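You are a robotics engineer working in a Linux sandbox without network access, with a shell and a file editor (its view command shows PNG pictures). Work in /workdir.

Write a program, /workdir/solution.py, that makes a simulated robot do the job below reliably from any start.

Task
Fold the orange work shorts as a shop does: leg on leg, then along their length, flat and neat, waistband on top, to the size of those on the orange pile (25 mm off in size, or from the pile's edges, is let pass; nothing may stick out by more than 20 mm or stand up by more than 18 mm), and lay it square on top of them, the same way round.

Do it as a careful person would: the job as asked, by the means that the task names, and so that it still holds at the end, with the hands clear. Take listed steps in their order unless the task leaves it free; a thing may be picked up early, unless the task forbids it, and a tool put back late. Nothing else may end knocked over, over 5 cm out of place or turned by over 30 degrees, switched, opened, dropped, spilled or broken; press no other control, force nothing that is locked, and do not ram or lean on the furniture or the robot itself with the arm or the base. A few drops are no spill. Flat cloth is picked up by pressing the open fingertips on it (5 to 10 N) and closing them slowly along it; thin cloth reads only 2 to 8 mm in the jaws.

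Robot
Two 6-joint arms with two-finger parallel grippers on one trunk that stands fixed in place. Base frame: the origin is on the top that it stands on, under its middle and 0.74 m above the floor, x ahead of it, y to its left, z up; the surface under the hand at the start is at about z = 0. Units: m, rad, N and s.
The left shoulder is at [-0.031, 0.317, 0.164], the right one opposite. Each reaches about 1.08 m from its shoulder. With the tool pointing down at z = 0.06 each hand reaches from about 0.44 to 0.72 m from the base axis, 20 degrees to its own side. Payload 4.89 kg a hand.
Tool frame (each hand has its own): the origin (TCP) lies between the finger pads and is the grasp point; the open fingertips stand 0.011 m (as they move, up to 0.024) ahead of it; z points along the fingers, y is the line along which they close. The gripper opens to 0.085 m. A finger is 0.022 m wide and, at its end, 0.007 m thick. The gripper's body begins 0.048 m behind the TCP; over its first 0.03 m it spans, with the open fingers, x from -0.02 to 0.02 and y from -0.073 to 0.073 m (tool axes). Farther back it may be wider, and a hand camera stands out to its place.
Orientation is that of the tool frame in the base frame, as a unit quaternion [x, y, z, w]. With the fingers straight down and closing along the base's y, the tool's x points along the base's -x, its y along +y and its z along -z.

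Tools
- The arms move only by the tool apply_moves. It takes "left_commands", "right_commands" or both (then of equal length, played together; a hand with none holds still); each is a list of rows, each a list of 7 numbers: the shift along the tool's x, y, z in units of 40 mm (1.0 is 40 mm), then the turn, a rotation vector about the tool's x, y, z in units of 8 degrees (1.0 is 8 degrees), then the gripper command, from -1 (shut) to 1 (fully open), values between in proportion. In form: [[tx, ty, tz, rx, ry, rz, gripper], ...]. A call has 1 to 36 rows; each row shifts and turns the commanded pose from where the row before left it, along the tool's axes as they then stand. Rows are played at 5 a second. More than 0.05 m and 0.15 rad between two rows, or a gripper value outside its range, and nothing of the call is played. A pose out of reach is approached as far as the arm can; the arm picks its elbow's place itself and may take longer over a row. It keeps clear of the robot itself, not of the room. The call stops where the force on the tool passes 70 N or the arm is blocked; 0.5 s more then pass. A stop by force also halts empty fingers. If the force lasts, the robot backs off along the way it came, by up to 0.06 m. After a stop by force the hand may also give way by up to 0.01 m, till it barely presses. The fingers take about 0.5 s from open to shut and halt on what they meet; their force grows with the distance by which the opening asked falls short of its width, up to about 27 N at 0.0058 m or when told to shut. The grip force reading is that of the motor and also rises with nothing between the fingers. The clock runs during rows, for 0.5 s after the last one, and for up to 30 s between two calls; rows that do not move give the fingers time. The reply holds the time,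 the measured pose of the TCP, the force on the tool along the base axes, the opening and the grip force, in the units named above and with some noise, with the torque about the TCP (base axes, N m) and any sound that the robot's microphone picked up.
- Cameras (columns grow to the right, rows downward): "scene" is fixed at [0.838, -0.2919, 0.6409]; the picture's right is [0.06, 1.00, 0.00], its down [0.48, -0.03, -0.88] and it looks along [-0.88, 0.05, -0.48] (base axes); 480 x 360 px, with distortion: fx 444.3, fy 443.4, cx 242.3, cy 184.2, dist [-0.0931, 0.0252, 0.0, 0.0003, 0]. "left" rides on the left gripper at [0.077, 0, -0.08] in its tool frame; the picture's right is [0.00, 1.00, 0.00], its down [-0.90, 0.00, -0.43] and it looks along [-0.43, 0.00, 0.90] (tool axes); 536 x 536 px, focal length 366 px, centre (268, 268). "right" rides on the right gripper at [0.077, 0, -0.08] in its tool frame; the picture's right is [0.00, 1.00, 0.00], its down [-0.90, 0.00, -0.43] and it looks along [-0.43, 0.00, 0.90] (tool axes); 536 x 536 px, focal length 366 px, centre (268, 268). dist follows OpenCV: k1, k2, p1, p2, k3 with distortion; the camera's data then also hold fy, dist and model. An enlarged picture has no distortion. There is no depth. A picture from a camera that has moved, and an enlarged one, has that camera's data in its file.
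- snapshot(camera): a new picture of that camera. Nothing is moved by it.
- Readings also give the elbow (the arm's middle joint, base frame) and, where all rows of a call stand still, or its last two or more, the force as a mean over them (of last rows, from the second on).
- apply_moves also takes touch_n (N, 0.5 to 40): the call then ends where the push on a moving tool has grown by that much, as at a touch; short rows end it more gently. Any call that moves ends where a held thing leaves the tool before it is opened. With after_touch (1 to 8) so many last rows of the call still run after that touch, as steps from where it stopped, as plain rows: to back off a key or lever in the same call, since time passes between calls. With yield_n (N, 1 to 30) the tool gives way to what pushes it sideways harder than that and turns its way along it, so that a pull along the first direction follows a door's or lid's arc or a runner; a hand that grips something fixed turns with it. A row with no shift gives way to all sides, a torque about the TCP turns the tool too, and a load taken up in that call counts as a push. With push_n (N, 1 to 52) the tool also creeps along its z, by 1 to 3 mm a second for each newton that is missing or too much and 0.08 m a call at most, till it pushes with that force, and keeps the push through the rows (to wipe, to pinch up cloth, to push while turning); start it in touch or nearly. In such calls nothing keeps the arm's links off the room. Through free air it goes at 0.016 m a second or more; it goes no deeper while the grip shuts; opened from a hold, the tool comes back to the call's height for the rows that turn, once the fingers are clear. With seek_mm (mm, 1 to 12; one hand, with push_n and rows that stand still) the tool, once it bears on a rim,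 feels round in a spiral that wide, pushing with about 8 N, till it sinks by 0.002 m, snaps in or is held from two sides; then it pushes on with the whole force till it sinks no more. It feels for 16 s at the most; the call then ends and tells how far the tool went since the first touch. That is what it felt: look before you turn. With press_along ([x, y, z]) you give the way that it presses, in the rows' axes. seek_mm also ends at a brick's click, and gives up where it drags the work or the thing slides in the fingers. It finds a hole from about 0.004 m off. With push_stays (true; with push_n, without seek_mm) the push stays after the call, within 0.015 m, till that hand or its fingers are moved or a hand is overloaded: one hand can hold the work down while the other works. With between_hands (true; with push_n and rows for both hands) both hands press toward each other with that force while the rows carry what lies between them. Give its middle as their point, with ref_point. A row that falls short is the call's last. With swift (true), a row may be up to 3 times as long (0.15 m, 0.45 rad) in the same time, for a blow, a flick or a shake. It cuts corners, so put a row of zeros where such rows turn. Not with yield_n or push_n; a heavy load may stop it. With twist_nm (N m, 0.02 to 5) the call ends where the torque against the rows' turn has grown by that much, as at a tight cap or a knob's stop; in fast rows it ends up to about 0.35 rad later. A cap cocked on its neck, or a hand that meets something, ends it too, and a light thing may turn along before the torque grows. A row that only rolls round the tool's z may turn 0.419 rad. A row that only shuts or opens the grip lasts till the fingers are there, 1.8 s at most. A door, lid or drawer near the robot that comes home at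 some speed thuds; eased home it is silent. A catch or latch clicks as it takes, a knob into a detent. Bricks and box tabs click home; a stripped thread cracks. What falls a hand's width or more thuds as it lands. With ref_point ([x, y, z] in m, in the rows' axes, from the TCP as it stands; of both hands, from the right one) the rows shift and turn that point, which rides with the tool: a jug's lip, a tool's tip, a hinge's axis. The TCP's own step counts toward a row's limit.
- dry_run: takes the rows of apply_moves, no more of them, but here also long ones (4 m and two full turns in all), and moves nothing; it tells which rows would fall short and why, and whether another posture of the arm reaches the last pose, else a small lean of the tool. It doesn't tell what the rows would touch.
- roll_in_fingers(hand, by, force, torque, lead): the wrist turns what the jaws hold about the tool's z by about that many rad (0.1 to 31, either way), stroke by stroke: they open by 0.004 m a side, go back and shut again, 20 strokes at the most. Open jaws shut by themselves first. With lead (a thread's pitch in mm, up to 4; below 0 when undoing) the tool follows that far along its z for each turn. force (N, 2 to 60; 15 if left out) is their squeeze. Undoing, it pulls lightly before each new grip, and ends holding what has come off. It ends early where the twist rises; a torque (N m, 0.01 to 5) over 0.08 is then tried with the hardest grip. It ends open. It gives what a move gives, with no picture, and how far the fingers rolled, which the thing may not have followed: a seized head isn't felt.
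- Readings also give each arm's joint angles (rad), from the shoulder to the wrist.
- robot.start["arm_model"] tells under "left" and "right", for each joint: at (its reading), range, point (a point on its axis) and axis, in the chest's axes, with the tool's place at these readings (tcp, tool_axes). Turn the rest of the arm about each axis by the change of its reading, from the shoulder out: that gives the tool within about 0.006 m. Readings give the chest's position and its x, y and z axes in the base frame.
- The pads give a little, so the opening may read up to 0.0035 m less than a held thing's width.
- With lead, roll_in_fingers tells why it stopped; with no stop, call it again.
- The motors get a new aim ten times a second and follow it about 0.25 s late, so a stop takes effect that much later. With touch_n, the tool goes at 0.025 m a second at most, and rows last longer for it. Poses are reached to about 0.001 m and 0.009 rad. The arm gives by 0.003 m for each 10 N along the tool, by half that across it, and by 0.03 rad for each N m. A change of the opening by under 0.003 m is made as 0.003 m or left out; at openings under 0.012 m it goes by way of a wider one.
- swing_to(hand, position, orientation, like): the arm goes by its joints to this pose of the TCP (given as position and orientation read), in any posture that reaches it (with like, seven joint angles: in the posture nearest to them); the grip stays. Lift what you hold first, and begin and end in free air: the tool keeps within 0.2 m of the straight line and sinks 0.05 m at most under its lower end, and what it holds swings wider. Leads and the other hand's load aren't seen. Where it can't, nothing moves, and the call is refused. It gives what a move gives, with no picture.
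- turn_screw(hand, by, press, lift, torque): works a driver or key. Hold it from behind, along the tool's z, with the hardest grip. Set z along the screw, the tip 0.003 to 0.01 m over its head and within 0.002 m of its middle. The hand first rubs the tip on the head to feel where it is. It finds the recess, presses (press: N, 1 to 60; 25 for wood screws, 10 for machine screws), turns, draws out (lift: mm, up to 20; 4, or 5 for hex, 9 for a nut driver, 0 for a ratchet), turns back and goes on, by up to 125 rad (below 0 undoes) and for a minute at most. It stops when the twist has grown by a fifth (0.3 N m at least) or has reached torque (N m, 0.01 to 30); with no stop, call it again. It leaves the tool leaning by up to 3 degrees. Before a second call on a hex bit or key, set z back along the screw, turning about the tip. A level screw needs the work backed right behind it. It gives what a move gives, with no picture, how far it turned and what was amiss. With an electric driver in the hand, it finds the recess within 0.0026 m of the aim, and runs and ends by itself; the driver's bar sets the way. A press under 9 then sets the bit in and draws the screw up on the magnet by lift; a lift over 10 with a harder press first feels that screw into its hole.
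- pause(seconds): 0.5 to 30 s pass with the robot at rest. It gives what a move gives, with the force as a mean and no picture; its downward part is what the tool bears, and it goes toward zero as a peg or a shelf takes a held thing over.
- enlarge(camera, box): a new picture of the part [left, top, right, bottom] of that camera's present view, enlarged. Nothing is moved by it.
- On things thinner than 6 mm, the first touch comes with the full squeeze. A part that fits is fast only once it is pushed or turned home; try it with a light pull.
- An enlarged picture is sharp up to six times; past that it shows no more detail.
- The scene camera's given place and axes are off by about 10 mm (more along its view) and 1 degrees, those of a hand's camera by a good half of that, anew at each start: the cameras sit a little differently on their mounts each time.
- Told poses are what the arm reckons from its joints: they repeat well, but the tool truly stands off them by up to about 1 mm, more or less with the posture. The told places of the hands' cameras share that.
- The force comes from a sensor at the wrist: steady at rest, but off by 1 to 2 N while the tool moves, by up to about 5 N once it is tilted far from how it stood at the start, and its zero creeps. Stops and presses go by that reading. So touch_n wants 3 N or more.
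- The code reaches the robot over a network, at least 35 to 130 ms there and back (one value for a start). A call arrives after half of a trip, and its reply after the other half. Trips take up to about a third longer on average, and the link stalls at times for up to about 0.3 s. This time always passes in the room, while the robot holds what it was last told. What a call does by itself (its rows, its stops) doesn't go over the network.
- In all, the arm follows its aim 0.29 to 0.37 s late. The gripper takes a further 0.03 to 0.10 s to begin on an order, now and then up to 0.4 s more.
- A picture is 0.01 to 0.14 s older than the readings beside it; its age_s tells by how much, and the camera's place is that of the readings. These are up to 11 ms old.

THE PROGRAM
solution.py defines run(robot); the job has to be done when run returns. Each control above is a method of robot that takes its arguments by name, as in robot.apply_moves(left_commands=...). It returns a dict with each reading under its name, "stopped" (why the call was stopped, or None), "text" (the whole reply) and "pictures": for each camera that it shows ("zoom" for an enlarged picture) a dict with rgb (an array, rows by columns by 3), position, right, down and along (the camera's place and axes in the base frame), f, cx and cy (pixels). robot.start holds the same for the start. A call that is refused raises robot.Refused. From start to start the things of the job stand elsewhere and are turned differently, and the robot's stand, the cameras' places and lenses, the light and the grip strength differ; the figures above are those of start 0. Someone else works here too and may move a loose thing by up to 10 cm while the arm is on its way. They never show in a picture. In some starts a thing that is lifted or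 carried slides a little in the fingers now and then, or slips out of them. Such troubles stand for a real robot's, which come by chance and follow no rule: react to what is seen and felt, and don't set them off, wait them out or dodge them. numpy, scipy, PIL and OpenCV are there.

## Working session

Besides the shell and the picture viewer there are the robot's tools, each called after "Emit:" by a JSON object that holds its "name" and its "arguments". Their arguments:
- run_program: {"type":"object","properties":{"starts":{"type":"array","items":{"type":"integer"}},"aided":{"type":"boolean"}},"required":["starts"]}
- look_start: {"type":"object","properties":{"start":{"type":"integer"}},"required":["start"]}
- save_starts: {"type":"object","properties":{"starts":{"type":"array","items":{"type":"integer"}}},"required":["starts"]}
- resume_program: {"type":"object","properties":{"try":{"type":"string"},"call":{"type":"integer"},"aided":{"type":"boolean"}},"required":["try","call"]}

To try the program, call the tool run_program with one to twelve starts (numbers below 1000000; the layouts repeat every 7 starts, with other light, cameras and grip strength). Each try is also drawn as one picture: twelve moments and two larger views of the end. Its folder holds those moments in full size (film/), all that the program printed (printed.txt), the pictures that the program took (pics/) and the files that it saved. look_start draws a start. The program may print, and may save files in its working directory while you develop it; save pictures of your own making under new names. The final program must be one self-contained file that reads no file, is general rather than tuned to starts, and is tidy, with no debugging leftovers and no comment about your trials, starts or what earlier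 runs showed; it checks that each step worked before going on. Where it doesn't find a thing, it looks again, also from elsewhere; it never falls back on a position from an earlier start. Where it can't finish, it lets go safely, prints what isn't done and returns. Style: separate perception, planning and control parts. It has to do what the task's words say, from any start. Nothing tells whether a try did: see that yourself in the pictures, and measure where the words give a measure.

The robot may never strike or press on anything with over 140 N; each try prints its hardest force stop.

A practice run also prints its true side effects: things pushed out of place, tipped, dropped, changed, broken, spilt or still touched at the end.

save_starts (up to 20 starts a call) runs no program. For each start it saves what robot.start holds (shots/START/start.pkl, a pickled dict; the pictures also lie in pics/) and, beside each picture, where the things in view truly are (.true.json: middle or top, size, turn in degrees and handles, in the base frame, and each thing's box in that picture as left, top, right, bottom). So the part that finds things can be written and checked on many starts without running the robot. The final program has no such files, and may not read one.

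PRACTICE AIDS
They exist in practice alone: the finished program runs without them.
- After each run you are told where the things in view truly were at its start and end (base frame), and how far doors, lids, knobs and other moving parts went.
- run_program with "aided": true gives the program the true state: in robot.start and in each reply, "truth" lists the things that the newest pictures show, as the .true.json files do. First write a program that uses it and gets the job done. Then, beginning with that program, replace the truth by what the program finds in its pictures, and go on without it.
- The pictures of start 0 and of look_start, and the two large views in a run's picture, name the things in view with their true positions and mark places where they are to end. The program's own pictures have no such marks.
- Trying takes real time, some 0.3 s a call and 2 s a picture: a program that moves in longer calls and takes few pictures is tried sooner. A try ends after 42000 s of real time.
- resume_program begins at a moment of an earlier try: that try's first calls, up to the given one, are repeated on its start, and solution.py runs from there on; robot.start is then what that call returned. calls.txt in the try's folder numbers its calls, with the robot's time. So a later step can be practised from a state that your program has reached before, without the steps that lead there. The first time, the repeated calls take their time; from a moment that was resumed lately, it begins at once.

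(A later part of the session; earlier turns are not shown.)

View /workdir/pics/a.png

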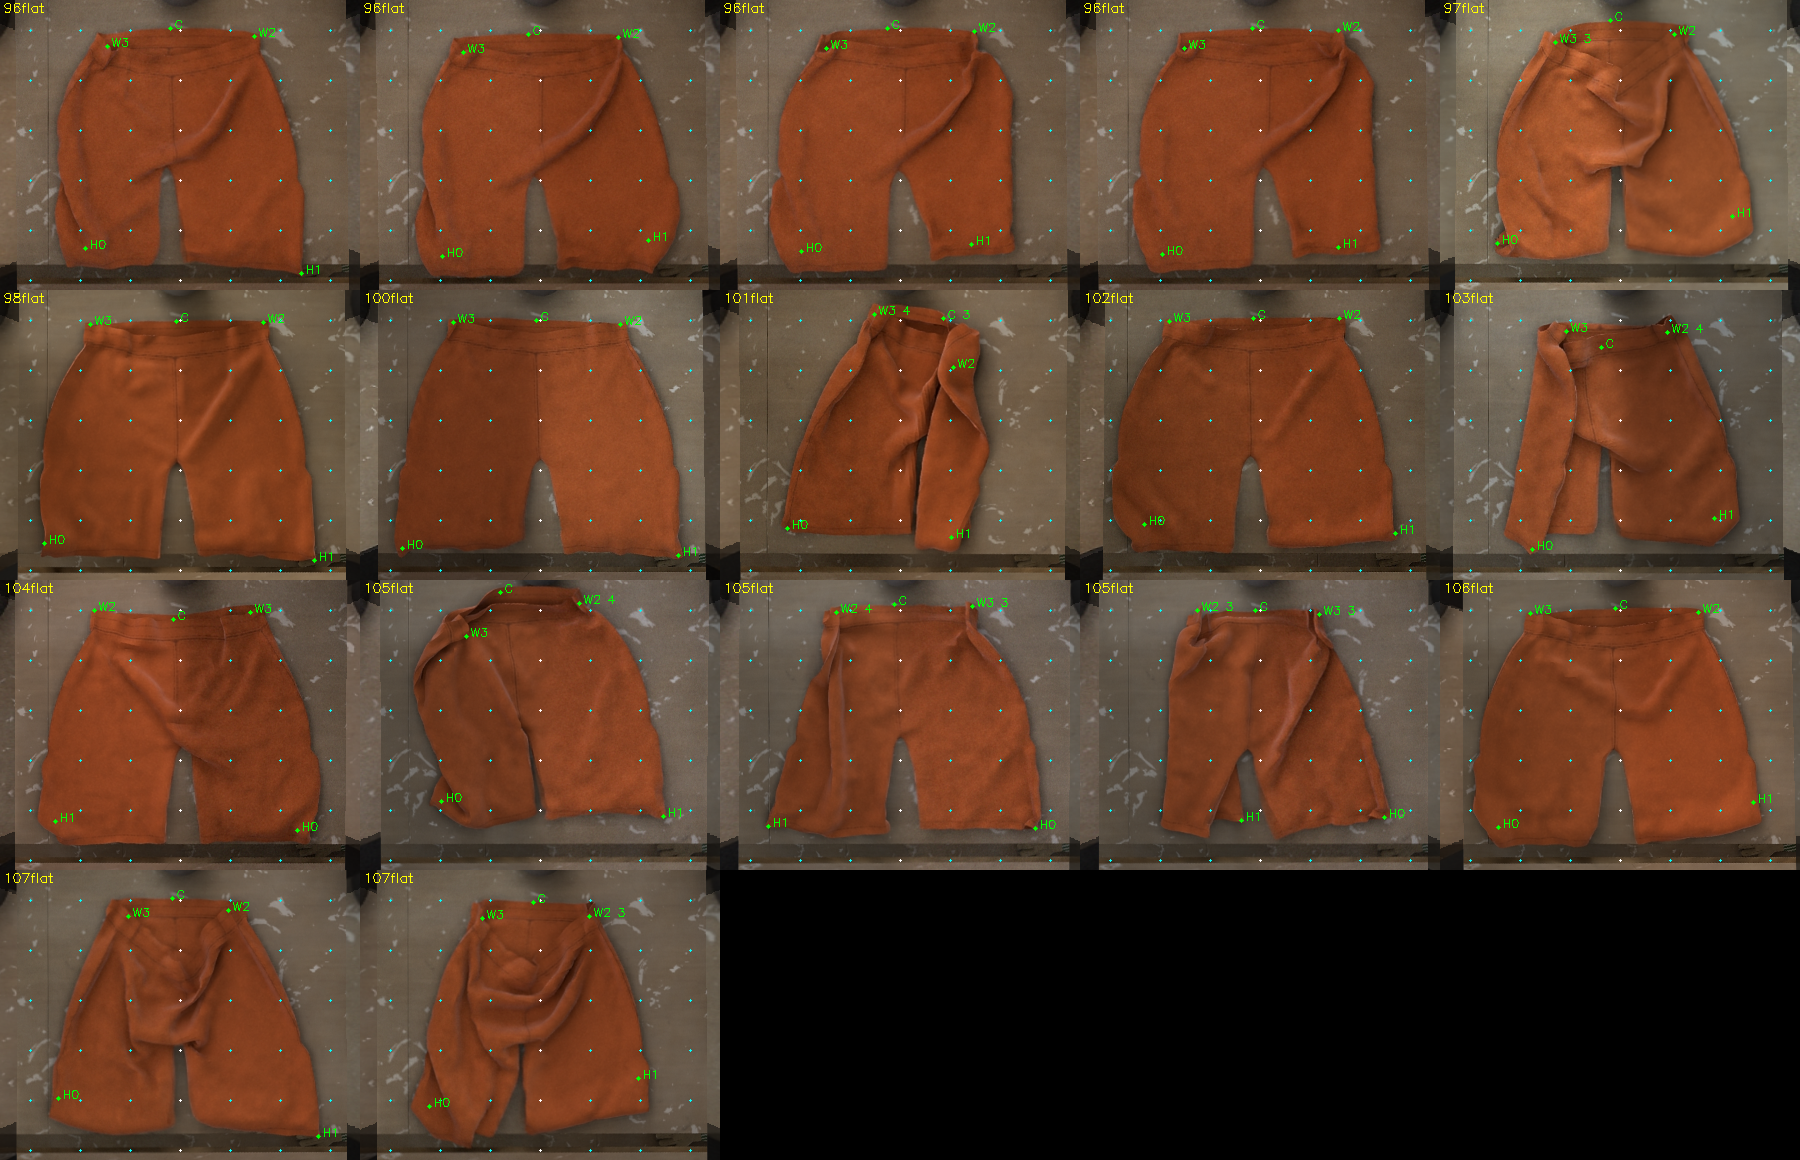

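```bash
cd /workdir; ls dev dev/m; wc -l dev/m/*.py; cat dev/m/a_head.py dev/m/b_see.py
```

```text
dev:
build.sh
dbg.py
e1.py
e10.py
e2.py
e3.py
e4.py
e5.py
e6.py
e7.py
e8.py
e9.py
ev.sh
fake.py
fake2.py
head.py
job.py
kin.py
lib.py
m
main.py
move.py
near.py
old
ov.py
ovg.py
p1.py
p2.py
raw.py
reg.py
see.py
shape.py
sheet.py
show.py
stagea.py
sub.py
t10.py
t11.py
t8.py
t9.py
tail.py
tips.py
tp2.py
v17.py
v18.py
viz.py
ww.py

dev/m:
a_head.py
b_see.py
c_plan.py
d_move.py
e_job.py
  111 dev/m/a_head.py
  264 dev/m/b_see.py
  283 dev/m/c_plan.py
  210 dev/m/d_move.py
  219 dev/m/e_job.py
 1087 total
"""Folds a pair of shorts as a shop does and lays them on the pile.

The shorts are untangled by their hem corners, laid flat by the waistband, folded leg on leg and then across.
Only the right arm reaches the pile, so it is slid between the arms for the laying and then back to its place.

Lengths are in metres and angles in degrees, in the base frame.
"""
import copy
from collections import namedtuple

import cv2
import numpy as np
from scipy import ndimage
from scipy.optimize import least_squares
from scipy.spatial.transform import Rotation

HANDS = ('left', 'right')
SIDE = {'left': 1, 'right': -1}
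OTHER = {'left': 'right', 'right': 'left'}
OPEN = 0.085


class Mishap(Exception):
    """A step did not work, but the job can be taken up again."""


class Stuck(Exception):
    """The job cannot go on."""


# ---------------------------------------------------------------------------------------------------------------------
# Geometry
# ---------------------------------------------------------------------------------------------------------------------

def unit(vector):
    vector = np.asarray(vector, float)
    return vector / max(np.linalg.norm(vector), 1e-9)


def bearing(vector):
    return float(np.degrees(np.arctan2(vector[1], vector[0])))


def heading(degrees):
    return np.array([np.cos(np.radians(degrees)), np.sin(np.radians(degrees))])


def left_of(vector):
    return np.array([-vector[1], vector[0]])


def wrap(degrees, period=360):
    return (degrees + period / 2) % period - period / 2


def resample(path, marks, moments):
    return np.stack([np.interp(moments, marks, column) for column in np.transpose(path)], 1)


def outline(*parts):
    """Points a centimetre apart on the line through these corners."""
    corners = np.concatenate(parts)
    run = np.r_[0, np.cumsum(np.linalg.norm(np.diff(corners, axis=0), axis=1))]
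    return resample(corners, run, np.arange(0, run[-1], 0.01))


def tip_length(gap):
    """How far the fingertips stand ahead of the TCP at this opening."""
    return 0.024 - 0.0571 * (1 - np.sqrt(1 - (gap / 2 / 0.0571 - 0.109) ** 2))


class Frame:
    """Where a pair of shorts lies: u runs across from the centre seam, v from the waist edge toward the hems."""

    def __init__(self, origin, angle):
        self.origin, self.angle = np.array(origin, float), float(angle)
        self.v = heading(angle)
        self.u = left_of(self.v)

    def at(self, uv):
        return self.origin + np.asarray(uv, float) @ np.array([self.u, self.v])

    def own(self, xy):
        return (np.asarray(xy, float) - self.origin) @ np.array([self.u, self.v]).T


# The garment in its own (u, v): the side seam when it lies flat, and the outline when it is folded.
SEAM = np.array([(0.181, 0), (0.183, 0.036), (0.211, 0.086), (0.242, 0.15), (0.263, 0.22), (0.271, 0.28),
                 (0.286, 0.32), (0.29, 0.48)])
CROTCH = 0.286
WAIST_SHAPE = outline(SEAM[3::-1] * (-1, 1), SEAM[:4])
BODY_SHAPE = outline(SEAM[6::-1] * (-1, 1), SEAM[:7])
FOLDED_SHAPE = outline([(0, 0.266), (0, 0), (0.19, 0), (0.19, 0.04), (0.205, 0.066), (0.284, 0.066), (0.3, 0.076),
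                        (0.3, 0.226), (0.266, 0.266), (0, 0.266)])
FOLDED_SIZE = np.array([0.307, 0.268])
PILE_HEIGHT = 0.032


def half_width(v):
    return np.interp(v, SEAM[:, 1], SEAM[:, 0])


def middle(folded):
    return folded.at(FOLDED_SIZE / 2)


def folded_about(xy, angle):
    """The frame of folded shorts that have their middle at `xy`."""
    return Frame(xy - middle(Frame((0, 0), angle)), angle)


# ---------------------------------------------------------------------------------------------------------------------
# Perception
# ---------------------------------------------------------------------------------------------------------------------

CAMERA_PLACE = np.array([0.077, 0, -0.08])
CAMERA_AXES = np.array([[0, 1, 0], [-0.903, 0, -0.43], [-0.43, 0, 0.903]]).T


def orange(rgb):
    """Pixels of orange cloth: clearly redder than the bench, whatever the light's cast."""
    red, green, blue = np.log(cv2.GaussianBlur(rgb, (0, 0), 0.7).astype(np.float32) + 3).transpose(2, 0, 1)
    redness = red - green - 0.3 * (green - blue)
    plain = (redness < 0.3) & (red > np.log(50))
    return (redness > (np.median(redness[plain]) if plain.any() else 0.08) + 0.21) & (red > np.log(30))


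class View:
    """One picture of a hand camera, with its place in the base frame."""

    def __init__(self, picture, hand, gap):
        self.rgb, self.hand, self.gap = picture['rgb'], hand, gap
        self.focal, self.centre = float(picture['f']), np.array([picture['cx'], picture['cy']], float)
        self.origin = np.array(picture['position'], float)
        self.axes = np.array([picture['right'], picture['down'], picture['along']], float).T

    def corrected(self, error):
        """The same picture with the camera shifted and turned on its mount."""
        view = copy.copy(self)
        view.origin = self.origin + self.axes @ error[:3]
        view.axes = self.axes @ Rotation.from_rotvec(error[3:]).as_matrix()
        return view

    def pixels(self, points):
        local = (np.asarray(points, float) - self.origin) @ self.axes
        return self.centre + self.focal * local[..., :2] / np.maximum(local[..., 2:], 1e-3)

    def on_bench(self, pixels):
        flat = (np.asarray(pixels, float) - self.centre) / self.focal
        rays = np.concatenate([flat, np.ones_like(flat[..., :1])], -1) @ self.axes.T
        return self.origin - rays * self.origin[2] / rays[..., 2:]

    def clear(self):
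        """Pixels that the hand's own fingers leave free."""
        mask = np.ones(self.rgb.shape[:2], np.uint8)
        inner, tip = self.gap / 2 - 0.004, tip_length(self.gap) + 0.004
        sections = ((tip, inner, inner + 0.017), (tip - 0.035, inner, inner + 0.026), (-0.045, inner, 0.08))
        for sign in (-1, 1):
            for ends in zip(sections, sections[1:]):
                box = np.array([(x, sign * y, z) for z, *ys in ends for y in ys for x in (-0.016, 0.016)])
                local = (box - CAMERA_PLACE) @ CAMERA_AXES
                corners = self.centre + self.focal * local[:, :2] / local[:, 2:]
                cv2.fillConvexPoly(mask, cv2.convexHull(corners.astype(np.int32)), 0)
        return mask


class Grid:
    """A level map of a part of the bench; rows run along x and columns along y."""

    def __init__(self, x0, x1, y0, y1, step):
        self.corner, self.step = np.array([x0, y0]), step
        self.x, self.y = np.meshgrid(np.arange(x0, x1, step), np.arange(y0, y1, step), indexing='ij')

    def sample(self, view, image, z=0.0):
        uv = (view.pixels(np.stack([self.x, self.y, np.full_like(self.x, z)], -1)) - 0.5).astype(np.float32)
        return cv2.remap(image, uv[..., 0], uv[..., 1], cv2.INTER_LINEAR)

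    def xy(self, cells):
        return self.corner + self.step * np.asarray(cells, float)[..., ::-1]

    def cells(self, xy):
        return ((np.asarray(xy, float)[..., :2] - self.corner) / self.step)[..., ::-1]


BETWEEN_ARMS = Grid(-0.1, 0.6, -0.5, 0.56, 0.002)
RIGHT_WING = Grid(-0.2, 0.57, -1.04, 0.1, 0.002)


def grain_matches(views):
    """Spots of the bench's grain that two views share: pairs of (the view's index, their pixels in it)."""
    grid = Grid(0.12, 0.55, -0.9, 0.55, 0.0015)
    half, reach = 14, 18
    maps, valid = [], []
    for view in views:
        flat = grid.sample(view, cv2.cvtColor(view.rgb, cv2.COLOR_RGB2GRAY).astype(np.float32))
        maps.append(cv2.GaussianBlur(flat, (0, 0), 1.0) - cv2.GaussianBlur(flat, (0, 0), 8))
        bare = view.clear() & ~cv2.dilate(orange(view.rgb).astype(np.uint8), np.ones((15, 15), np.uint8))
        inside = cv2.erode(grid.sample(view, bare * 255) // 255, np.ones((2 * half + 5,) * 2, np.uint8))
        border = half + reach + 1
        valid.append(np.pad(inside[border:-border, border:-border], border))

    def window(image, spot, radius):
        return image[spot[1] - radius:spot[1] + radius + 1, spot[0] - radius:spot[0] + radius + 1]

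    def summit(before, top, after):
        return 0.5 * (before - after) / (before - 2 * top + after)

    matches = []
    for i, j in zip(*np.tril_indices(len(views), -1)):
        spots = cv2.goodFeaturesToTrack(maps[i], 40, 0.05, 20, mask=valid[i] & valid[j], blockSize=9)
        here, there = [], []
        for spot in [] if spots is None else spots.reshape(-1, 2).astype(int):
            score = cv2.matchTemplate(window(maps[j], spot, half + reach), window(maps[i], spot, half),
                                      cv2.TM_CCOEFF_NORMED)
            _, best, _, (u, v) = cv2.minMaxLoc(score)
            if best > 0.8 and min(u, v) > 0 and max(u, v) < 2 * reach:
                here.append(spot)
                there.append(spot - reach + (u + summit(*score[v, u - 1:u + 2]), v + summit(*score[v - 1:v + 2, u])))
        if here:
            matches.append([(k, views[k].pixels(np.c_[grid.xy(cells), np.zeros(len(cells))]))
                            for k, cells in ((i, here), (j, there))])
    return matches


def mount_errors(views):
    """How each hand camera sits off its told place, such that all views agree about the bench's grain."""
    matches = grain_matches(views)
    likely = np.tile([0.004] * 3 + [0.008] * 3, 2)

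    def errors(x):
        return dict(zip(HANDS, (x * likely).reshape(2, 6)))

    def misfit(x):
        true = [view.corrected(errors(x)[view.hand]) for view in views]
        gaps = [(true[i].on_bench(a) - true[j].on_bench(b))[:, :2].ravel() / 0.001 for (i, a), (j, b) in matches]
        return np.concatenate(gaps + [x])

    return errors(least_squares(misfit, np.zeros(12), loss='soft_l1').x)


class Patch:
    """One piece of orange cloth, seen from above."""

    def __init__(self, mask, grid):
        self.grid = grid
        self.points = np.stack([grid.x[mask], grid.y[mask]], 1)
        self.area = len(self.points) * grid.step ** 2
        self.contour = max(cv2.findContours(mask.astype(np.uint8), cv2.RETR_EXTERNAL, cv2.CHAIN_APPROX_NONE)[0],
                           key=len)
        self.rim = grid.xy(self.contour[:, 0])
        self.field = grid.step * (ndimage.distance_transform_edt(~mask) - ndimage.distance_transform_edt(mask))

    def outside(self, xy):
        """How far these points lie outside the cloth (below 0 inside it)."""
        places = np.moveaxis(self.grid.cells(xy)[..., ::-1], -1, 0)
        return ndimage.map_coordinates(self.field, places, order=1, mode='nearest')

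    def span(self, frame, u=None, v=None):
        """From where to where the cloth reaches on the line with this u, or with this v."""
        own = frame.own(self.points)
        line = own[np.abs(own[:, 0] - u) < 0.004, 1] if v is None else own[np.abs(own[:, 1] - v) < 0.004, 0]
        return np.array([line.min(), line.max()]) if len(line) else np.zeros(2)

    def bounds(self, frame):
        """The least and the greatest (u, v) of the cloth."""
        own = frame.own(self.rim)
        return own.min(0), own.max(0)

    def fit(self, shape, angles):
        """The frame that lays `shape` best on the rim, and the share of the shape that it then meets."""
        guesses = []
        for angle in angles:
            frame = Frame((0, 0), angle)
            least, most = self.bounds(frame)
            ends = sorted((least[0] - shape[:, 0].min(), most[0] - shape[:, 0].max()))
            origins = np.array([frame.at((u, least[1] + v)) for u in np.arange(ends[0] - 0.03, ends[1] + 0.03, 0.01)
                                for v in (0.003, 0.015)])
            costs = np.minimum(np.abs(self.outside(origins[:, None] + frame.at(shape))), 0.02).mean(1)
            guesses.append((costs.min(), *origins[costs.argmin()], angle))

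        def misfit(x):
            return self.outside(Frame(x[:2] - 1, x[2] * 300 - 360).at(shape))

        fits = [least_squares(misfit, (x + 1, y + 1, (angle + 360) / 300), loss='cauchy', f_scale=0.004,
                              diff_step=5e-4, max_nfev=25) for _, x, y, angle in sorted(guesses)[:4]]
        best = min(fits, key=lambda fit: fit.cost)
        return Frame(best.x[:2] - 1, best.x[2] * 300 - 360), float(np.mean(np.abs(best.fun) < 0.008))

    def crotch(self, frame):
        """The v of the notch between the legs, or None."""
        hull = np.sort(cv2.convexHull(self.contour, returnPoints=False), axis=0)
        notches = cv2.convexityDefects(self.contour, hull)
        for _, _, deepest, depth in [] if notches is None else notches[:, 0]:
            u, v = frame.own(self.rim[deepest])
            if depth / 256 * self.grid.step > 0.1 and abs(u) < 0.07 and 0.2 < v < 0.36:
                return v
        return None


def patches(views, z, grid=BETWEEN_ARMS):
    """The pieces of cloth at height `z`, largest first: what looks orange in every view that shows it."""
    seen, bare = np.zeros((2, *grid.x.shape), bool)
    for view in views:
        layers = grid.sample(view, np.dstack([view.clear(), orange(view.rgb)]).astype(np.uint8) * 255, z)
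        shown = layers[..., 0] == 255
        seen |= shown
        bare |= shown & (layers[..., 1] < 128)
    cloth = cv2.morphologyEx((seen & ~bare).astype(np.uint8), cv2.MORPH_OPEN, np.ones((3, 3), np.uint8))
    _, labels, stats, _ = cv2.connectedComponentsWithStats(cloth)
    areas = stats[1:, cv2.CC_STAT_AREA] * grid.step ** 2
    return [Patch(labels == 1 + i, grid) for i in np.argsort(-areas) if areas[i] > 0.004]


def far_tip(patch, direction):
    """The outermost point along `direction`, and the way from it into the cloth."""
    reach = patch.points @ direction
    tip = patch.points[reach > reach.max() - 0.003].mean(0)
    near = patch.points[np.linalg.norm(patch.points - tip, axis=1) < 0.06]
    return tip, unit(near.mean(0) - tip)


def free_waist(patch):
    """The frame of the shorts if the waistband lies open and across the bench, else None."""
    frame, match = patch.fit(WAIST_SHAPE, [*range(-45, 46, 5), *range(135, 226, 5)])
    crotch = patch.crotch(frame)
    if crotch is None:
        return frame if match > 0.7 else None
    return frame if match > 0.5 and crotch > CROTCH - 0.03 else None


def lying_flat(patch):
    """The frame of shorts that lie with the waistband toward the robot, and by how much they miss their outline."""
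    frame, _ = patch.fit(BODY_SHAPE, range(-30, 31, 5))
    crotch = patch.crotch(frame)
    if crotch is None or np.linalg.norm(frame.origin - (0.1, 0)) > 0.05 or abs(frame.angle) > 10:
        return frame, np.inf
    lacks = [half_width(v) - patch.span(frame, v=v) * (-1, 1) for v in (0.025, 0.15, 0.22, 0.28, 0.34)]
    return frame, max(np.max(lacks), CROTCH - crotch)


def along_centre_fold(patch, rough):
    """The frame of shorts that lie leg on leg: u = 0 on the centre fold and v = 0 on the waist edge."""
    vs = np.linspace(0.03, 0.23, 8)
    slope, offset = np.polyfit(vs, [patch.span(rough, v=v)[0] for v in vs], 1)
    frame = Frame(rough.at((offset, 0)), bearing(rough.v + slope * rough.u))
    waist = np.mean([patch.span(frame, u=u)[0] for u in (0.03, 0.07, 0.11, 0.14)])
    return Frame(frame.at((0, waist)), frame.angle)


def legs_aligned(patch, frame):
    """Whether the outline is that of one half of the shorts."""
    excess = [patch.span(frame, v=v)[1] - half_width(v) for v in (0.15, 0.22, 0.28, 0.34)]
    least, most = patch.bounds(frame)
    return min(excess) > -0.025 and max(excess) < 0.035 and least[0] > -0.025 and abs(most[1] - SEAM[-1, 1]) < 0.04


def folded_to_size(patch, frame):
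    """Whether the outline is that of the shorts on the pile."""
    least, most = patch.bounds(frame)
    return np.all(np.abs(most - least - FOLDED_SIZE) < 0.024) and least.min() > -0.018


def overhang(patch, pile):
    """How far the cloth reaches over the pile's edges."""
    least, most = patch.bounds(pile)
    return max(*-least, *(most - FOLDED_SIZE))


def best_pile(views):
    """The frame of the piece that looks most like the pile, and how well it matches."""
    pieces = [patch for patch in patches(views, PILE_HEIGHT - 0.006, RIGHT_WING) if patch.area > 0.04]
    fits = [patch.fit(FOLDED_SHAPE, range(140, 221, 5)) for patch in pieces]
    return max(fits, key=lambda fit: fit[1], default=(None, 0.0))
```

```bash
cd /workdir; cat dev/m/c_plan.py dev/m/d_move.py
```

```text
# ---------------------------------------------------------------------------------------------------------------------
# Planning
# ---------------------------------------------------------------------------------------------------------------------

ARM_BASE = {hand: np.array([0.06, 0.42 * SIDE[hand]]) for hand in HANDS}
FOLDING_PLACE = Frame((0.235, 0.28), -90)
LANE_X = 0.345
EDGE_BITE = 0.026
CROSS_FOLD = 0.264
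HEM_TO_HEM = 0.7
HANG_YAW = 0
DRAG = 0.05

# For a hanging length: x, y (toward the hand's own side), z and lean of the hand as it hangs, touches down and ends.
TRAILS = {0.3: [(0.35, 0.03, 0.46, 0), (0.36, 0.06, 0.35, 0), (0.41, 0.37, 0.14, 0)],
          0.52: [(0.33, 0.03, 0.68, 25), (0.35, 0.075, 0.56, 15), (0.41, 0.56, 0.2, 0)],
          HEM_TO_HEM: [(0.32, 0, 0.73, 35), (0.33, 0.14, 0.665, 25), (0.4, 0.72, 0.236, 0)]}

Grip = namedtuple('Grip', 'xy yaw gap z lean', defaults=(0.0, (0, 0)))


def pose(xy=None, z=None, yaw=None, lean=None, gap=None):
    """A waypoint of the fingertips, [x, y, z, yaw, lean x, lean y, gap]; what is left out stays as it was.

    The fingers point down and the camera looks toward `yaw`; `lean` swings the fingers toward +x and +y.
    """
    parts = zip((xy, z, yaw, lean, gap), (2, 1, 1, 2, 1))
    return np.concatenate([np.full(n, np.nan) if part is None else np.ravel(part)[:n] for part, n in parts])


def abreast(x, y, z, half, **rest):
    """A waypoint for each hand, `half` to either side of (x, y)."""
    return {hand: pose((x, y + SIDE[hand] * half), z, **rest) for hand in HANDS}


def chain(*steps):
    return {hand: [step[hand] for step in steps] for hand in steps[0]}


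def inward_yaw(hand):
    return -90 * SIDE[hand]


def roomy(hand, xy, lean=(0, 0)):
    """The lean, changed as far as needed to keep the wrist off the bench's far wall and off the arm's own base."""
    lean = np.array(lean, float)
    if xy[0] > 0.5:
        lean[0] = max(lean[0], min(22, (xy[0] - 0.5) * 450))
    wrist = np.array(xy) - 0.27 * np.sin(np.radians(lean)) - ARM_BASE[hand]
    return lean - unit(wrist) * np.degrees(max(0, 0.285 - np.linalg.norm(wrist)) / 0.27)


def edge_grip(edge, inward, yaw, bite, z=-0.001, lean=(0, 0)):
    """One finger beside the cloth's edge and the other `bite` inside it, so that all plies are taken."""
    gap = bite + 0.016
    return Grip(edge + (bite - gap / 2) * inward, yaw + wrap(bearing(inward) + 90 - yaw, 180), gap, z, lean)


def tip_grip(hand, tip, inward):
    yaw = inward_yaw(hand) + wrap(bearing(inward) - inward_yaw(hand))
    return Grip(tip + 0.022 * inward, yaw, 0.055)


def heap_grip(patch, aim):
    """The hand and the grip that take tangled shorts as near to `aim` as the fingers find cloth under them."""
    depth = -patch.outside(patch.points)
    inner = patch.points[depth >= min(0.033, depth.max())]
    spot = inner[np.argmin(np.linalg.norm(inner - aim, axis=1))]
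    hand = 'right' if spot[1] < 0.2 else 'left'
    return hand, Grip(spot, inward_yaw(hand), OPEN, 0.003 if patch.area < 0.07 else 0.0)


def above(hand, grip):
    return pose(grip.xy, grip.z + 0.062, grip.yaw, roomy(hand, grip.xy, grip.lean), grip.gap)


def closing(grip):
    """Down onto the cloth and slowly shut; a slight to and fro frees the plies from the bench."""
    down = [pose(z=grip.z + height) for height in (0.03, 0.01, 0, 0)]
    shut = [pose(grip.xy + 0.0015 * sway * heading(grip.yaw), gap=grip.gap * share)
            for share, sway in ((0.75, 1), (0.5, -1), (0.25, 1), (0, -1))]
    return down + shut + [pose(grip.xy)]


def opening(held, z, away, gap):
    """From the waypoint `held`: open at height `z`, draw the fingers out by `away` and back off along them."""
    xy, back = held[:2], -np.tan(np.radians(held[4:6]))
    return [pose(z=z + 0.004), pose(z=z, gap=gap / 2), pose(gap=gap), pose(), pose(xy + away / 2, z + 0.002),
            *(pose(xy + away + back * (rise - 0.01), z + rise) for rise in (0.01, 0.035, 0.06))]


def trail_paths(holder, xy, length):
    """One hand hangs up shorts of about this length and trails them to its side, their far end between the arms.

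    The other hand makes room and then comes back to look at that end.
    """
    side, watcher = SIDE[holder], OTHER[holder]
    course = resample(np.reshape(list(TRAILS.values()), (3, -1)), list(TRAILS), [length]).reshape(3, 4)
    lift = pose(0.4 * np.array(xy) + (0.2, 0.06 * side), 0.28 + 0.3 * max(0, xy[1] * side - 0.2), lean=(0, 0))
    trail = [pose((x, y * side), z, inward_yaw(holder), (0, -lean * side)) for x, y, z, lean in course]
    return {holder: [lift, *trail], watcher: [aside(watcher), pose(), pose(), pose((0.36, 0), 0.35)]}


def aside(hand):
    return pose((0.36, 0.35 * SIDE[hand]), 0.41, inward_yaw(hand), (0, 0), OPEN)


def hanging_length(hand_place, tip):
    """The length of cloth from a hand that trails it to its far end on the bench."""
    return np.linalg.norm(hand_place[:2] - tip) + 0.5 * hand_place[2]


def trail_end(holder, held):
    """Where the hand that trails the shorts lowers them, clear of the bench's edge, and how it then leaves them."""
    side = SIDE[holder]
    return (pose((0.43, min(0.45, held[1] * side) * side), 0.14),
            [pose(z=0.17, gap=OPEN), pose(z=0.2), pose(z=0.27), pose((0.43, 0.46 * side), 0.34)])


def hem_lift(holder):
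    """From a trail whose far end the other hand has taken, to both hands level above the far side of the bench."""
    side = SIDE[holder]
    return {holder: [pose((0.4, 0.55 * side), 0.43), pose((0.49, 0.27 * side), 0.52, inward_yaw(holder))],
            OTHER[holder]: [pose((0.4, 0.02 * side), 0.28), pose((0.49, -0.27 * side), 0.52, 90 * side, (0, 0))]}


def hem_lay(half):
    """Lays shorts that hang by their hems with the waistband at the far side."""
    return chain(abreast(0.53, 0, 0.476, half), abreast(0.52, 0, 0.406, half), abreast(0.21, 0, 0.236, half),
                 abreast(0.17, 0, 0.176, 0.2))


def waist_grips(patch, frame):
    """An edge grip on each end of the waistband."""
    ends = np.clip(patch.span(frame, v=0.025), -0.185, 0.185)
    grips = {}
    for hand in HANDS:
        side = SIDE[hand] * np.sign(frame.u[1])
        yaw = 0 if frame.v[0] < 0 else -180 * SIDE[hand]
        grips[hand] = waist_grip(frame.at((ends[int(side > 0)], 0.027)), -side * frame.u, yaw)
    return grips


def waist_grip(end, inward, yaw):
    return edge_grip(end, inward, yaw, 0.022, z=0)


def waist_lift(grips):
    """Hangs the shorts by the waistband, its ends bent toward the side that will lie below."""
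    half = np.linalg.norm(grips['left'].xy - grips['right'].xy) / 2 - 0.015
    return {hand: [pose(grip.xy - (0, 0.015 * SIDE[hand]), 0.1),
                   pose((0.45, SIDE[hand] * half), 0.53, -SIDE[hand] * HANG_YAW, (0, 0))]
            for hand, grip in grips.items()}


def waist_lay(half):
    """Draws the hanging shorts toward the robot while lowering them; at last the hands roll the band over."""
    high = chain(abreast(0.545, -0.005, 0.5, half), abreast(0.55, -0.005, 0.44, half),
                 abreast(0.33, -0.005, 0.245, half))
    return {hand: high[hand] + [pose((0.135, SIDE[hand] * half - 0.005), 0.016, -SIDE[hand] * 180,
                                     (0, 10 * SIDE[hand]))] for hand in HANDS}


def leg_fold(patch, frame):
    """Grips on the right side seam, and the arcs that carry it onto the left one."""
    grips, arcs = {}, {}
    for hand, v, yaw, lean, last_lean in (('right', 0.1, 180, -5, 28), ('left', 0.38, 0, 5, -30)):
        least, most = patch.span(frame, v=v)
        grips[hand] = edge_grip(frame.at((least, v)), frame.u, yaw, EDGE_BITE, lean=(lean, 0))
        start, goal = frame.at((least + EDGE_BITE, v)), frame.at((most - EDGE_BITE + 0.006, v))
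        height = 0.425 * np.linalg.norm(goal - start)
        arcs[hand] = [pose(start + (goal - start) * (1 - np.cos(t)) / 2, 0.014 + height * np.sin(t),
                           lean=(lean, last_lean * t / np.pi)) for t in np.linspace(0, np.pi, 9)[1:]]
    return grips, arcs


def cross_fold_grips(patch, frame):
    """Grips at both ends of the line on which the legs are to fold under."""
    hip = patch.span(frame, v=CROSS_FOLD)[1]
    return {hand: Grip(frame.at((u, CROSS_FOLD)), bearing(frame.u), 0.06, 0.001)
            for hand, u in (('right', 0.028), ('left', hip - 0.025))}


def packet_grips(patch, frame):
    """Edge grips at both ends of the cross fold."""
    hip = patch.span(frame, v=patch.bounds(frame)[1][1] - 0.04)[1]
    return {hand: edge_grip(frame.at((u, patch.span(frame, u=u)[1])), -frame.v, 0, 0.04, z=0.001)
            for hand, u in (('left', 0.028), ('right', hip - 0.033))}


def hang_and_lay(grips, inner, size, target, level, drag):
    """Two moves for shorts held on the cross fold, `inner` at the centre fold: up and round, then down onto `target`.

    The hands lead as they sink, so the legs come to lie below and the waistband on top.
    """
    outer = OTHER[inner]
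    line = grips[outer].xy - grips[inner].xy
    half = np.linalg.norm(line) / 2 + 0.001
    first = bearing(line)
    last = first + wrap(bearing(target.u) - first)

    def bar(xy, z, angle, tilt=0):
        ends = {inner: -heading(angle), outer: heading(angle)}
        return {hand: pose(xy + half * end, z, angle, roomy(hand, xy + half * end, tilt * target.v - 3 * end))
                for hand, end in ends.items()}

    u, v = (FOLDED_SIZE - size) / 2 + (0.028 + half, size[1] - 0.027)
    start, hang = (grips[inner].xy + grips[outer].xy) / 2, target.at((u, v - size[1] - drag + 0.03))
    half_way = np.minimum((start + hang) / 2, (0.4, np.inf))
    up = chain({hand: pose(z=0.15) for hand in HANDS}, bar(start, 0.32, first),
               bar(half_way, 0.34, (first + last) / 2), bar(hang, level + size[1] + 0.03, last))
    down = chain(bar(target.at((u, v - size[1] - drag)), level + size[1] - 0.02, last),
                 bar(target.at((u, v - size[1] / 2)), level + size[1] / 2 + 0.015, last),
                 bar(target.at((u, v)), level + 0.02, last, -13))
    return up, down


def pats(hand, corners, z):
    """Presses the cloth flat along the line through these corners, with both fingertips on that line."""
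    line = outline(corners)
    count = int(np.ceil(len(line) / 5.4))
    path = []
    for i in ((np.arange(count) + 0.5) * (len(line) - 1) / count).astype(int):
        along = bearing(line[min(i + 2, len(line) - 1)] - line[max(i - 1, 0)])
        yaw = inward_yaw(hand) / 2 + wrap(along + 90 - inward_yaw(hand) / 2, 180)
        path += [pose(line[i], z + 0.045, yaw, roomy(hand, line[i]), 0.02), pose(z=z + 0.012), pose(z=z), pose(),
                 pose(z=z + 0.045)]
    return path


def parking_place(packet):
    """Where the pile is to stand for the laying: beside the folded shorts and in reach of both hands."""
    return folded_about(np.array([LANE_X + 0.015, min(-0.14, packet.points[:, 1].min() - 0.2)]), 180)


def next_leg(pile, goal):
    """Where the next push is to leave the pile, or None at the goal. It passes the right arm's base in a lane."""
    (x, y), (goal_x, goal_y) = middle(pile), middle(goal)
    if abs(y - goal_y) < 0.03:
        return None if abs(x - goal_x) < 0.025 or min(x, goal_x) > LANE_X - 0.02 else goal
    if x < LANE_X - 0.03:
        return folded_about(np.array([LANE_X + 0.01, y + (LANE_X - x) * slant(pile)]), 180)
    lane_x = max(goal_x, LANE_X - 0.01)
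    return folded_about(np.array([lane_x, goal_y + (lane_x - goal_x) * slant(goal)]), 180)


def slant(pile):
    """The drift along y for each metre along x while the pile is pushed from its own angle to square, or back."""
    return np.tan(np.radians(wrap(pile.angle - 180) / 2))


def push_paths(pile, goal):
    """The open fingers of the right hand go down beside the pile, push it to `goal` and rise: three paths."""
    shift = pile.own(middle(goal)) - FOLDED_SIZE / 2
    axis = np.argmax(np.abs(shift))
    way = np.eye(2)[axis] * np.sign(shift[axis])
    contact = FOLDED_SIZE / 2 - way * (FOLDED_SIZE / 2 + 0.016)

    def at(share, back, z):
        frame = folded_about(middle(pile) + share * (middle(goal) - middle(pile)),
                             pile.angle + share * wrap(goal.angle - pile.angle))
        xy = frame.at(contact - back * way)
        lean = (8 if axis == 0 else 4) * (frame.at(way) - frame.origin)
        return pose(xy, z, wrap(frame.angle - 180) - 90 * (axis == 0), roomy('right', xy, lean), OPEN)

    return ([at(0, 0.02, z) for z in (0.2, 0.07, 0.03, 0.007)], [at(share, 0, 0.007) for share in np.linspace(0, 1, 6)],
            [pose(), pose(), at(1, 0.012, 0.01), at(1, 0.02, 0.04), at(1, 0.02, 0.1), pose(z=0.2)])


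def clearing_grip(pieces, pile):
    """A grip of the left hand on shorts that lie untidily on or beside the pile."""
    points = np.concatenate([piece.points[piece.outside(piece.points) < -0.02] for piece in pieces])
    off_pile = np.max(np.abs(pile.own(points) - FOLDED_SIZE / 2) - FOLDED_SIZE / 2, axis=1) > 0.05
    points = points[off_pile & (points[:, 1] > -0.2) & (points[:, 0] > 0.15) & (points[:, 0] < 0.5)]
    if len(points):
        return Grip(points[np.argmin(np.linalg.norm(points - (0.36, 0.1), axis=1))], 0, OPEN, 0.002)
    return Grip(middle(pile), 0, OPEN, PILE_HEIGHT + 0.003)


CLEARING_PATH = [pose(z=0.3), pose((0.32, 0), 0.73, -90, (0, -35)), pose((0.33, 0.14), 0.665, lean=(0, -25)),
                 pose((0.37, 0.32), 0.5, lean=(0, 0)), pose(z=0.1)]


# ---------------------------------------------------------------------------------------------------------------------
# Control
# ---------------------------------------------------------------------------------------------------------------------

def tool_axes(yaw, lean):
    upright = Rotation.from_euler('z', yaw, degrees=True).as_matrix() @ np.diag([-1.0, 1.0, -1.0])
    return Rotation.from_rotvec([lean[1], -lean[0], 0], degrees=True).as_matrix() @ upright


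def tip_offset(axes, gap):
    """From the TCP to the middle between the fingertips, at the height of their lowest edge."""
    return tip_length(gap) * axes[:, 2] - [0, 0, 0.011 * abs(axes[2, 0]) + gap / 2 * abs(axes[2, 1])]


class Arms:
    """Turns waypoints into rows of apply_moves and keeps the latest readings."""

    def __init__(self, robot):
        self.robot, self.reading = robot, robot.start
        self.aim = {}
        for hand in HANDS:
            self.take_aim(hand, self.gap(hand))

    def position(self, hand):
        return np.array(self.reading[hand + '_position'], float)

    def axes(self, hand):
        return Rotation.from_quat(self.reading[hand + '_orientation']).as_matrix()

    def gap(self, hand):
        return float(self.reading[hand + '_finger_gap'])

    def take_aim(self, hand, gap):
        """Makes the measured pose the last waypoint; the joints tell how far round the wrist is."""
        axes, joints = self.axes(hand), self.reading[hand + '_joint angles']
        lean = unit(axes[:2, 2]) * np.degrees(np.arccos(np.clip(-axes[2, 2], -1, 1)))
        yaw = bearing(-(tool_axes(0, lean) @ np.diag([-1.0, 1.0, -1.0])).T @ axes[:, 0])
        by_joints = SIDE[hand] * np.degrees(joints[-1] - joints[0])
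        tip = self.position(hand) + tip_offset(axes, gap)
        self.aim[hand] = pose(tip, tip[2], by_joints + wrap(yaw - by_joints), lean, gap)

    def fill(self, hand, waypoints):
        filled = [self.aim[hand]]
        for waypoint in np.atleast_2d(waypoints):
            filled.append(np.where(np.isnan(waypoint), filled[-1], waypoint))
        return np.array(filled)

    def move(self, paths, speed, then=None, **options):
        """The hands pass their waypoints together, easing in and out of `speed`; the rows `then` follow."""
        paths = {hand: self.fill(hand, path) for hand, path in paths.items()}
        stride = speed / 5
        steps = np.diff(list(paths.values()), axis=1)
        rows_needed = np.maximum(np.linalg.norm(steps[..., :3], axis=2) / stride,
                                 np.linalg.norm(steps[..., 3:6], axis=2) / min(200 * stride, 22))
        marks = np.r_[0, np.cumsum(np.maximum(rows_needed.max(0), 1e-3))]
        pace = np.r_[0.5, np.ones(max(0, int(np.ceil(marks[-1])) - 1)), 0.5]
        moments = np.cumsum(pace) * marks[-1] / pace.sum()
        then = then or {}
        still = [pose()] * max(map(len, then.values()), default=0)
        return self.play({hand: [*resample(path, marks, moments), *then.get(hand, still)]
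                          for hand, path in paths.items()}, **options)

    def play(self, paths, **options):
        """One row for each waypoint, more where a step is too long. Returns why the hands stopped short, or None."""
        paths = {hand: self.fill(hand, path) for hand, path in paths.items()}
        steps = np.diff(list(paths.values()), axis=1)
        sizes = np.maximum(np.linalg.norm(steps[..., :3], axis=2) / 0.13, np.linalg.norm(steps[..., 3:6], axis=2) / 23)
        marks = np.r_[0, np.cumsum(np.floor(sizes.max(0)) + 1)]
        paths = {hand: resample(path, marks, np.arange(1, marks[-1] + 1)) for hand, path in paths.items()}
        for first in range(0, int(marks[-1]), 36):
            trouble = self.send({hand: path[first:first + 36] for hand, path in paths.items()}, options)
            if trouble:
                return trouble
        return None

    def send(self, paths, options):
        rows = {hand + '_commands': self.rows(hand, path) for hand, path in paths.items()}
        every = np.concatenate(list(rows.values()))
        if np.linalg.norm(every[:, :3], axis=1).max() > 1.24 or np.linalg.norm(every[:, 3:6], axis=1).max() > 1.07:
            options = dict(options, swift=True)
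        try:
            self.reading = self.robot.apply_moves(**rows, **options)
        except self.robot.Refused as refusal:
            return f'a move was refused ({refusal})'
        trouble = self.reading['stopped']
        for hand, path in paths.items():
            self.aim[hand] = goal = path[-1]
            tip = self.position(hand) + tip_offset(self.axes(hand), goal[6])
            if self.reading['stopped'] or np.linalg.norm(tip - goal[:3]) > 0.012:
                self.take_aim(hand, goal[6])
                trouble = trouble or f'the {hand} hand fell short'
        return trouble

    def rows(self, hand, waypoints):
        place, axes = self.position(hand), self.axes(hand)
        rows = []
        for waypoint in waypoints:
            goal = tool_axes(waypoint[3], waypoint[4:6])
            tcp = waypoint[:3] - tip_offset(goal, waypoint[6])
            turn = Rotation.from_matrix(axes.T @ goal).as_rotvec(degrees=True)
            grip = np.clip(2 * waypoint[6] / OPEN - 1, -1, 1)
            rows.append([*(axes.T @ (tcp - place) / 0.04).tolist(), *(turn / 8).tolist(), float(grip)])
            place, axes = tcp, goal
        return rows


class Hands(Arms):
    """Handles cloth, and raises a Mishap where a move is cut short or a hand loses its hold."""

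    def holds(self, hand):
        return self.aim[hand][6] == 0 and self.gap(hand) > 0.0008

    def check_holds(self):
        for hand in HANDS:
            if self.aim[hand][6] == 0 and not self.holds(hand):
                raise Mishap(f'the cloth left the {hand} hand')

    def go(self, paths, speed, then=None):
        trouble = self.move(paths, speed, then)
        if trouble:
            raise Mishap(trouble)

    def carry(self, paths, speed, then=None):
        self.go(paths, speed, then)
        self.check_holds()

    def pinch(self, grips, via=None):
        """Takes the cloth; a hand that comes up empty tries again, wider open and pressing harder."""
        via = via or {}
        for _ in range(3):
            trouble = self.move({hand: [*via.get(hand, []), above(hand, grip)] for hand, grip in grips.items()}, 0.5,
                                then={hand: closing(grip) for hand, grip in grips.items()})
            if any(np.linalg.norm(self.aim[hand][:3] - (*grip.xy, grip.z)) > 0.012 for hand, grip in grips.items()):
                raise Mishap(trouble)
            grips = {hand: grip._replace(gap=min(grip.gap + 0.012, OPEN), z=grip.z - 0.002)
                     for hand, grip in grips.items() if not self.holds(hand)}
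            if not grips:
                return
            via = {}
        raise Mishap('the fingers found no cloth')

    def stretch(self, most, force):
        """Draws the hands apart until the cloth is taut, and returns half the distance between them."""
        def line():
            return self.aim['left'][:3] - self.aim['right'][:3]

        step = unit(line()) * max(most - np.linalg.norm(line()), 0.002) / 2
        goals = {hand: self.aim[hand][:3] + SIDE[hand] * step for hand in HANDS}
        self.move({hand: pose(goal, goal[2]) for hand, goal in goals.items()}, 0.12, touch_n=force)
        self.check_holds()
        return np.linalg.norm(line()) / 2

    def shake(self):
        self.play({hand: [pose(self.aim[hand][:2] - (back, 0)) for back in [0.04, 0.04, 0, 0] * 2 + [0]]
                   for hand in HANDS})
        self.check_holds()

    def pat(self, paths):
        self.go({hand: [path[0] + pose((0, 0), 0.06, 0, (0, 0), 0), path[0]] for hand, path in paths.items()}, 0.5,
                then=paths)

    def let_go(self, z, away, gap):
        self.play({hand: opening(self.aim[hand], z, np.array(away[hand]), gap) for hand in HANDS})

    def put_down(self):
        """Lowers what is still held onto the bench, lets go and lifts the hands clear."""
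        raised = [hand for hand in HANDS if self.holds(hand) and self.aim[hand][2] > 0.13]
        if len(raised) == 1:
            idle = OTHER[raised[0]]
            self.move({idle: [pose(z=max(self.aim[idle][2], 0.2), gap=OPEN), aside(idle)]}, 0.4)
        if raised:
            places = {hand: np.clip(self.aim[hand][:2], (0.25, -0.3), (0.45, 0.3)) for hand in raised}
            self.move({hand: pose(xy, 0.13, lean=roomy(hand, xy)) for hand, xy in places.items()}, 0.3)
        self.play({hand: [pose(gap=max(0.05, self.aim[hand][6])), pose()] for hand in HANDS})
        self.move({hand: pose(z=max(self.aim[hand][2], 0.38)) for hand in HANDS}, 0.4)


class Eyes:
    """Brings the hand cameras to their vantage points and takes pictures."""

    def __init__(self, robot, arms):
        self.robot, self.arms = robot, arms
        self.errors = {hand: np.zeros(6) for hand in HANDS}

    def look(self, *hands):
        pictures = {hand: self.robot.snapshot(camera=hand)['pictures'][hand] for hand in hands}
        return [View(picture, hand, self.arms.gap(hand)).corrected(self.errors[hand])
                for hand, picture in pictures.items()]

    def look_from(self, paths):
        self.arms.move(paths, 0.6, then={hand: [pose()] for hand in paths})
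        return self.look(*paths)

    def overview(self, x=0.35, y=0.0, z=0.45, via=None):
        """Two views of the place (x, y), from its left and from its right."""
        return self.look_from({hand: [*(via or {}).get(hand, []),
                                      pose((x, y + 0.15 * SIDE[hand]), z, inward_yaw(hand), (0, 0), OPEN)]
                               for hand in HANDS})

    def survey(self):
        """Views of the whole bench, which also tell how the cameras sit on their mounts."""
        self.errors = {hand: np.zeros(6) for hand in HANDS}
        self.arms.move({hand: pose(z=0.41, lean=(0, 0), gap=OPEN) for hand in HANDS}, 0.45)
        views = self.look_from({'left': pose((0.35, 0.2), 0.29, 40), 'right': pose((0.25, -0.62), 0.47, -90)})
        views += self.look_from({'left': pose((0.33, 0.22), 0.24, -20), 'right': pose((0.36, -0.3), 0.26, 0)})
        views += self.look_from({hand: pose((0.33, 0.22 * SIDE[hand]), 0.49, inward_yaw(hand)) for hand in HANDS})
        self.errors = mount_errors(views)
        return [view.corrected(self.errors[view.hand]) for view in views]
```

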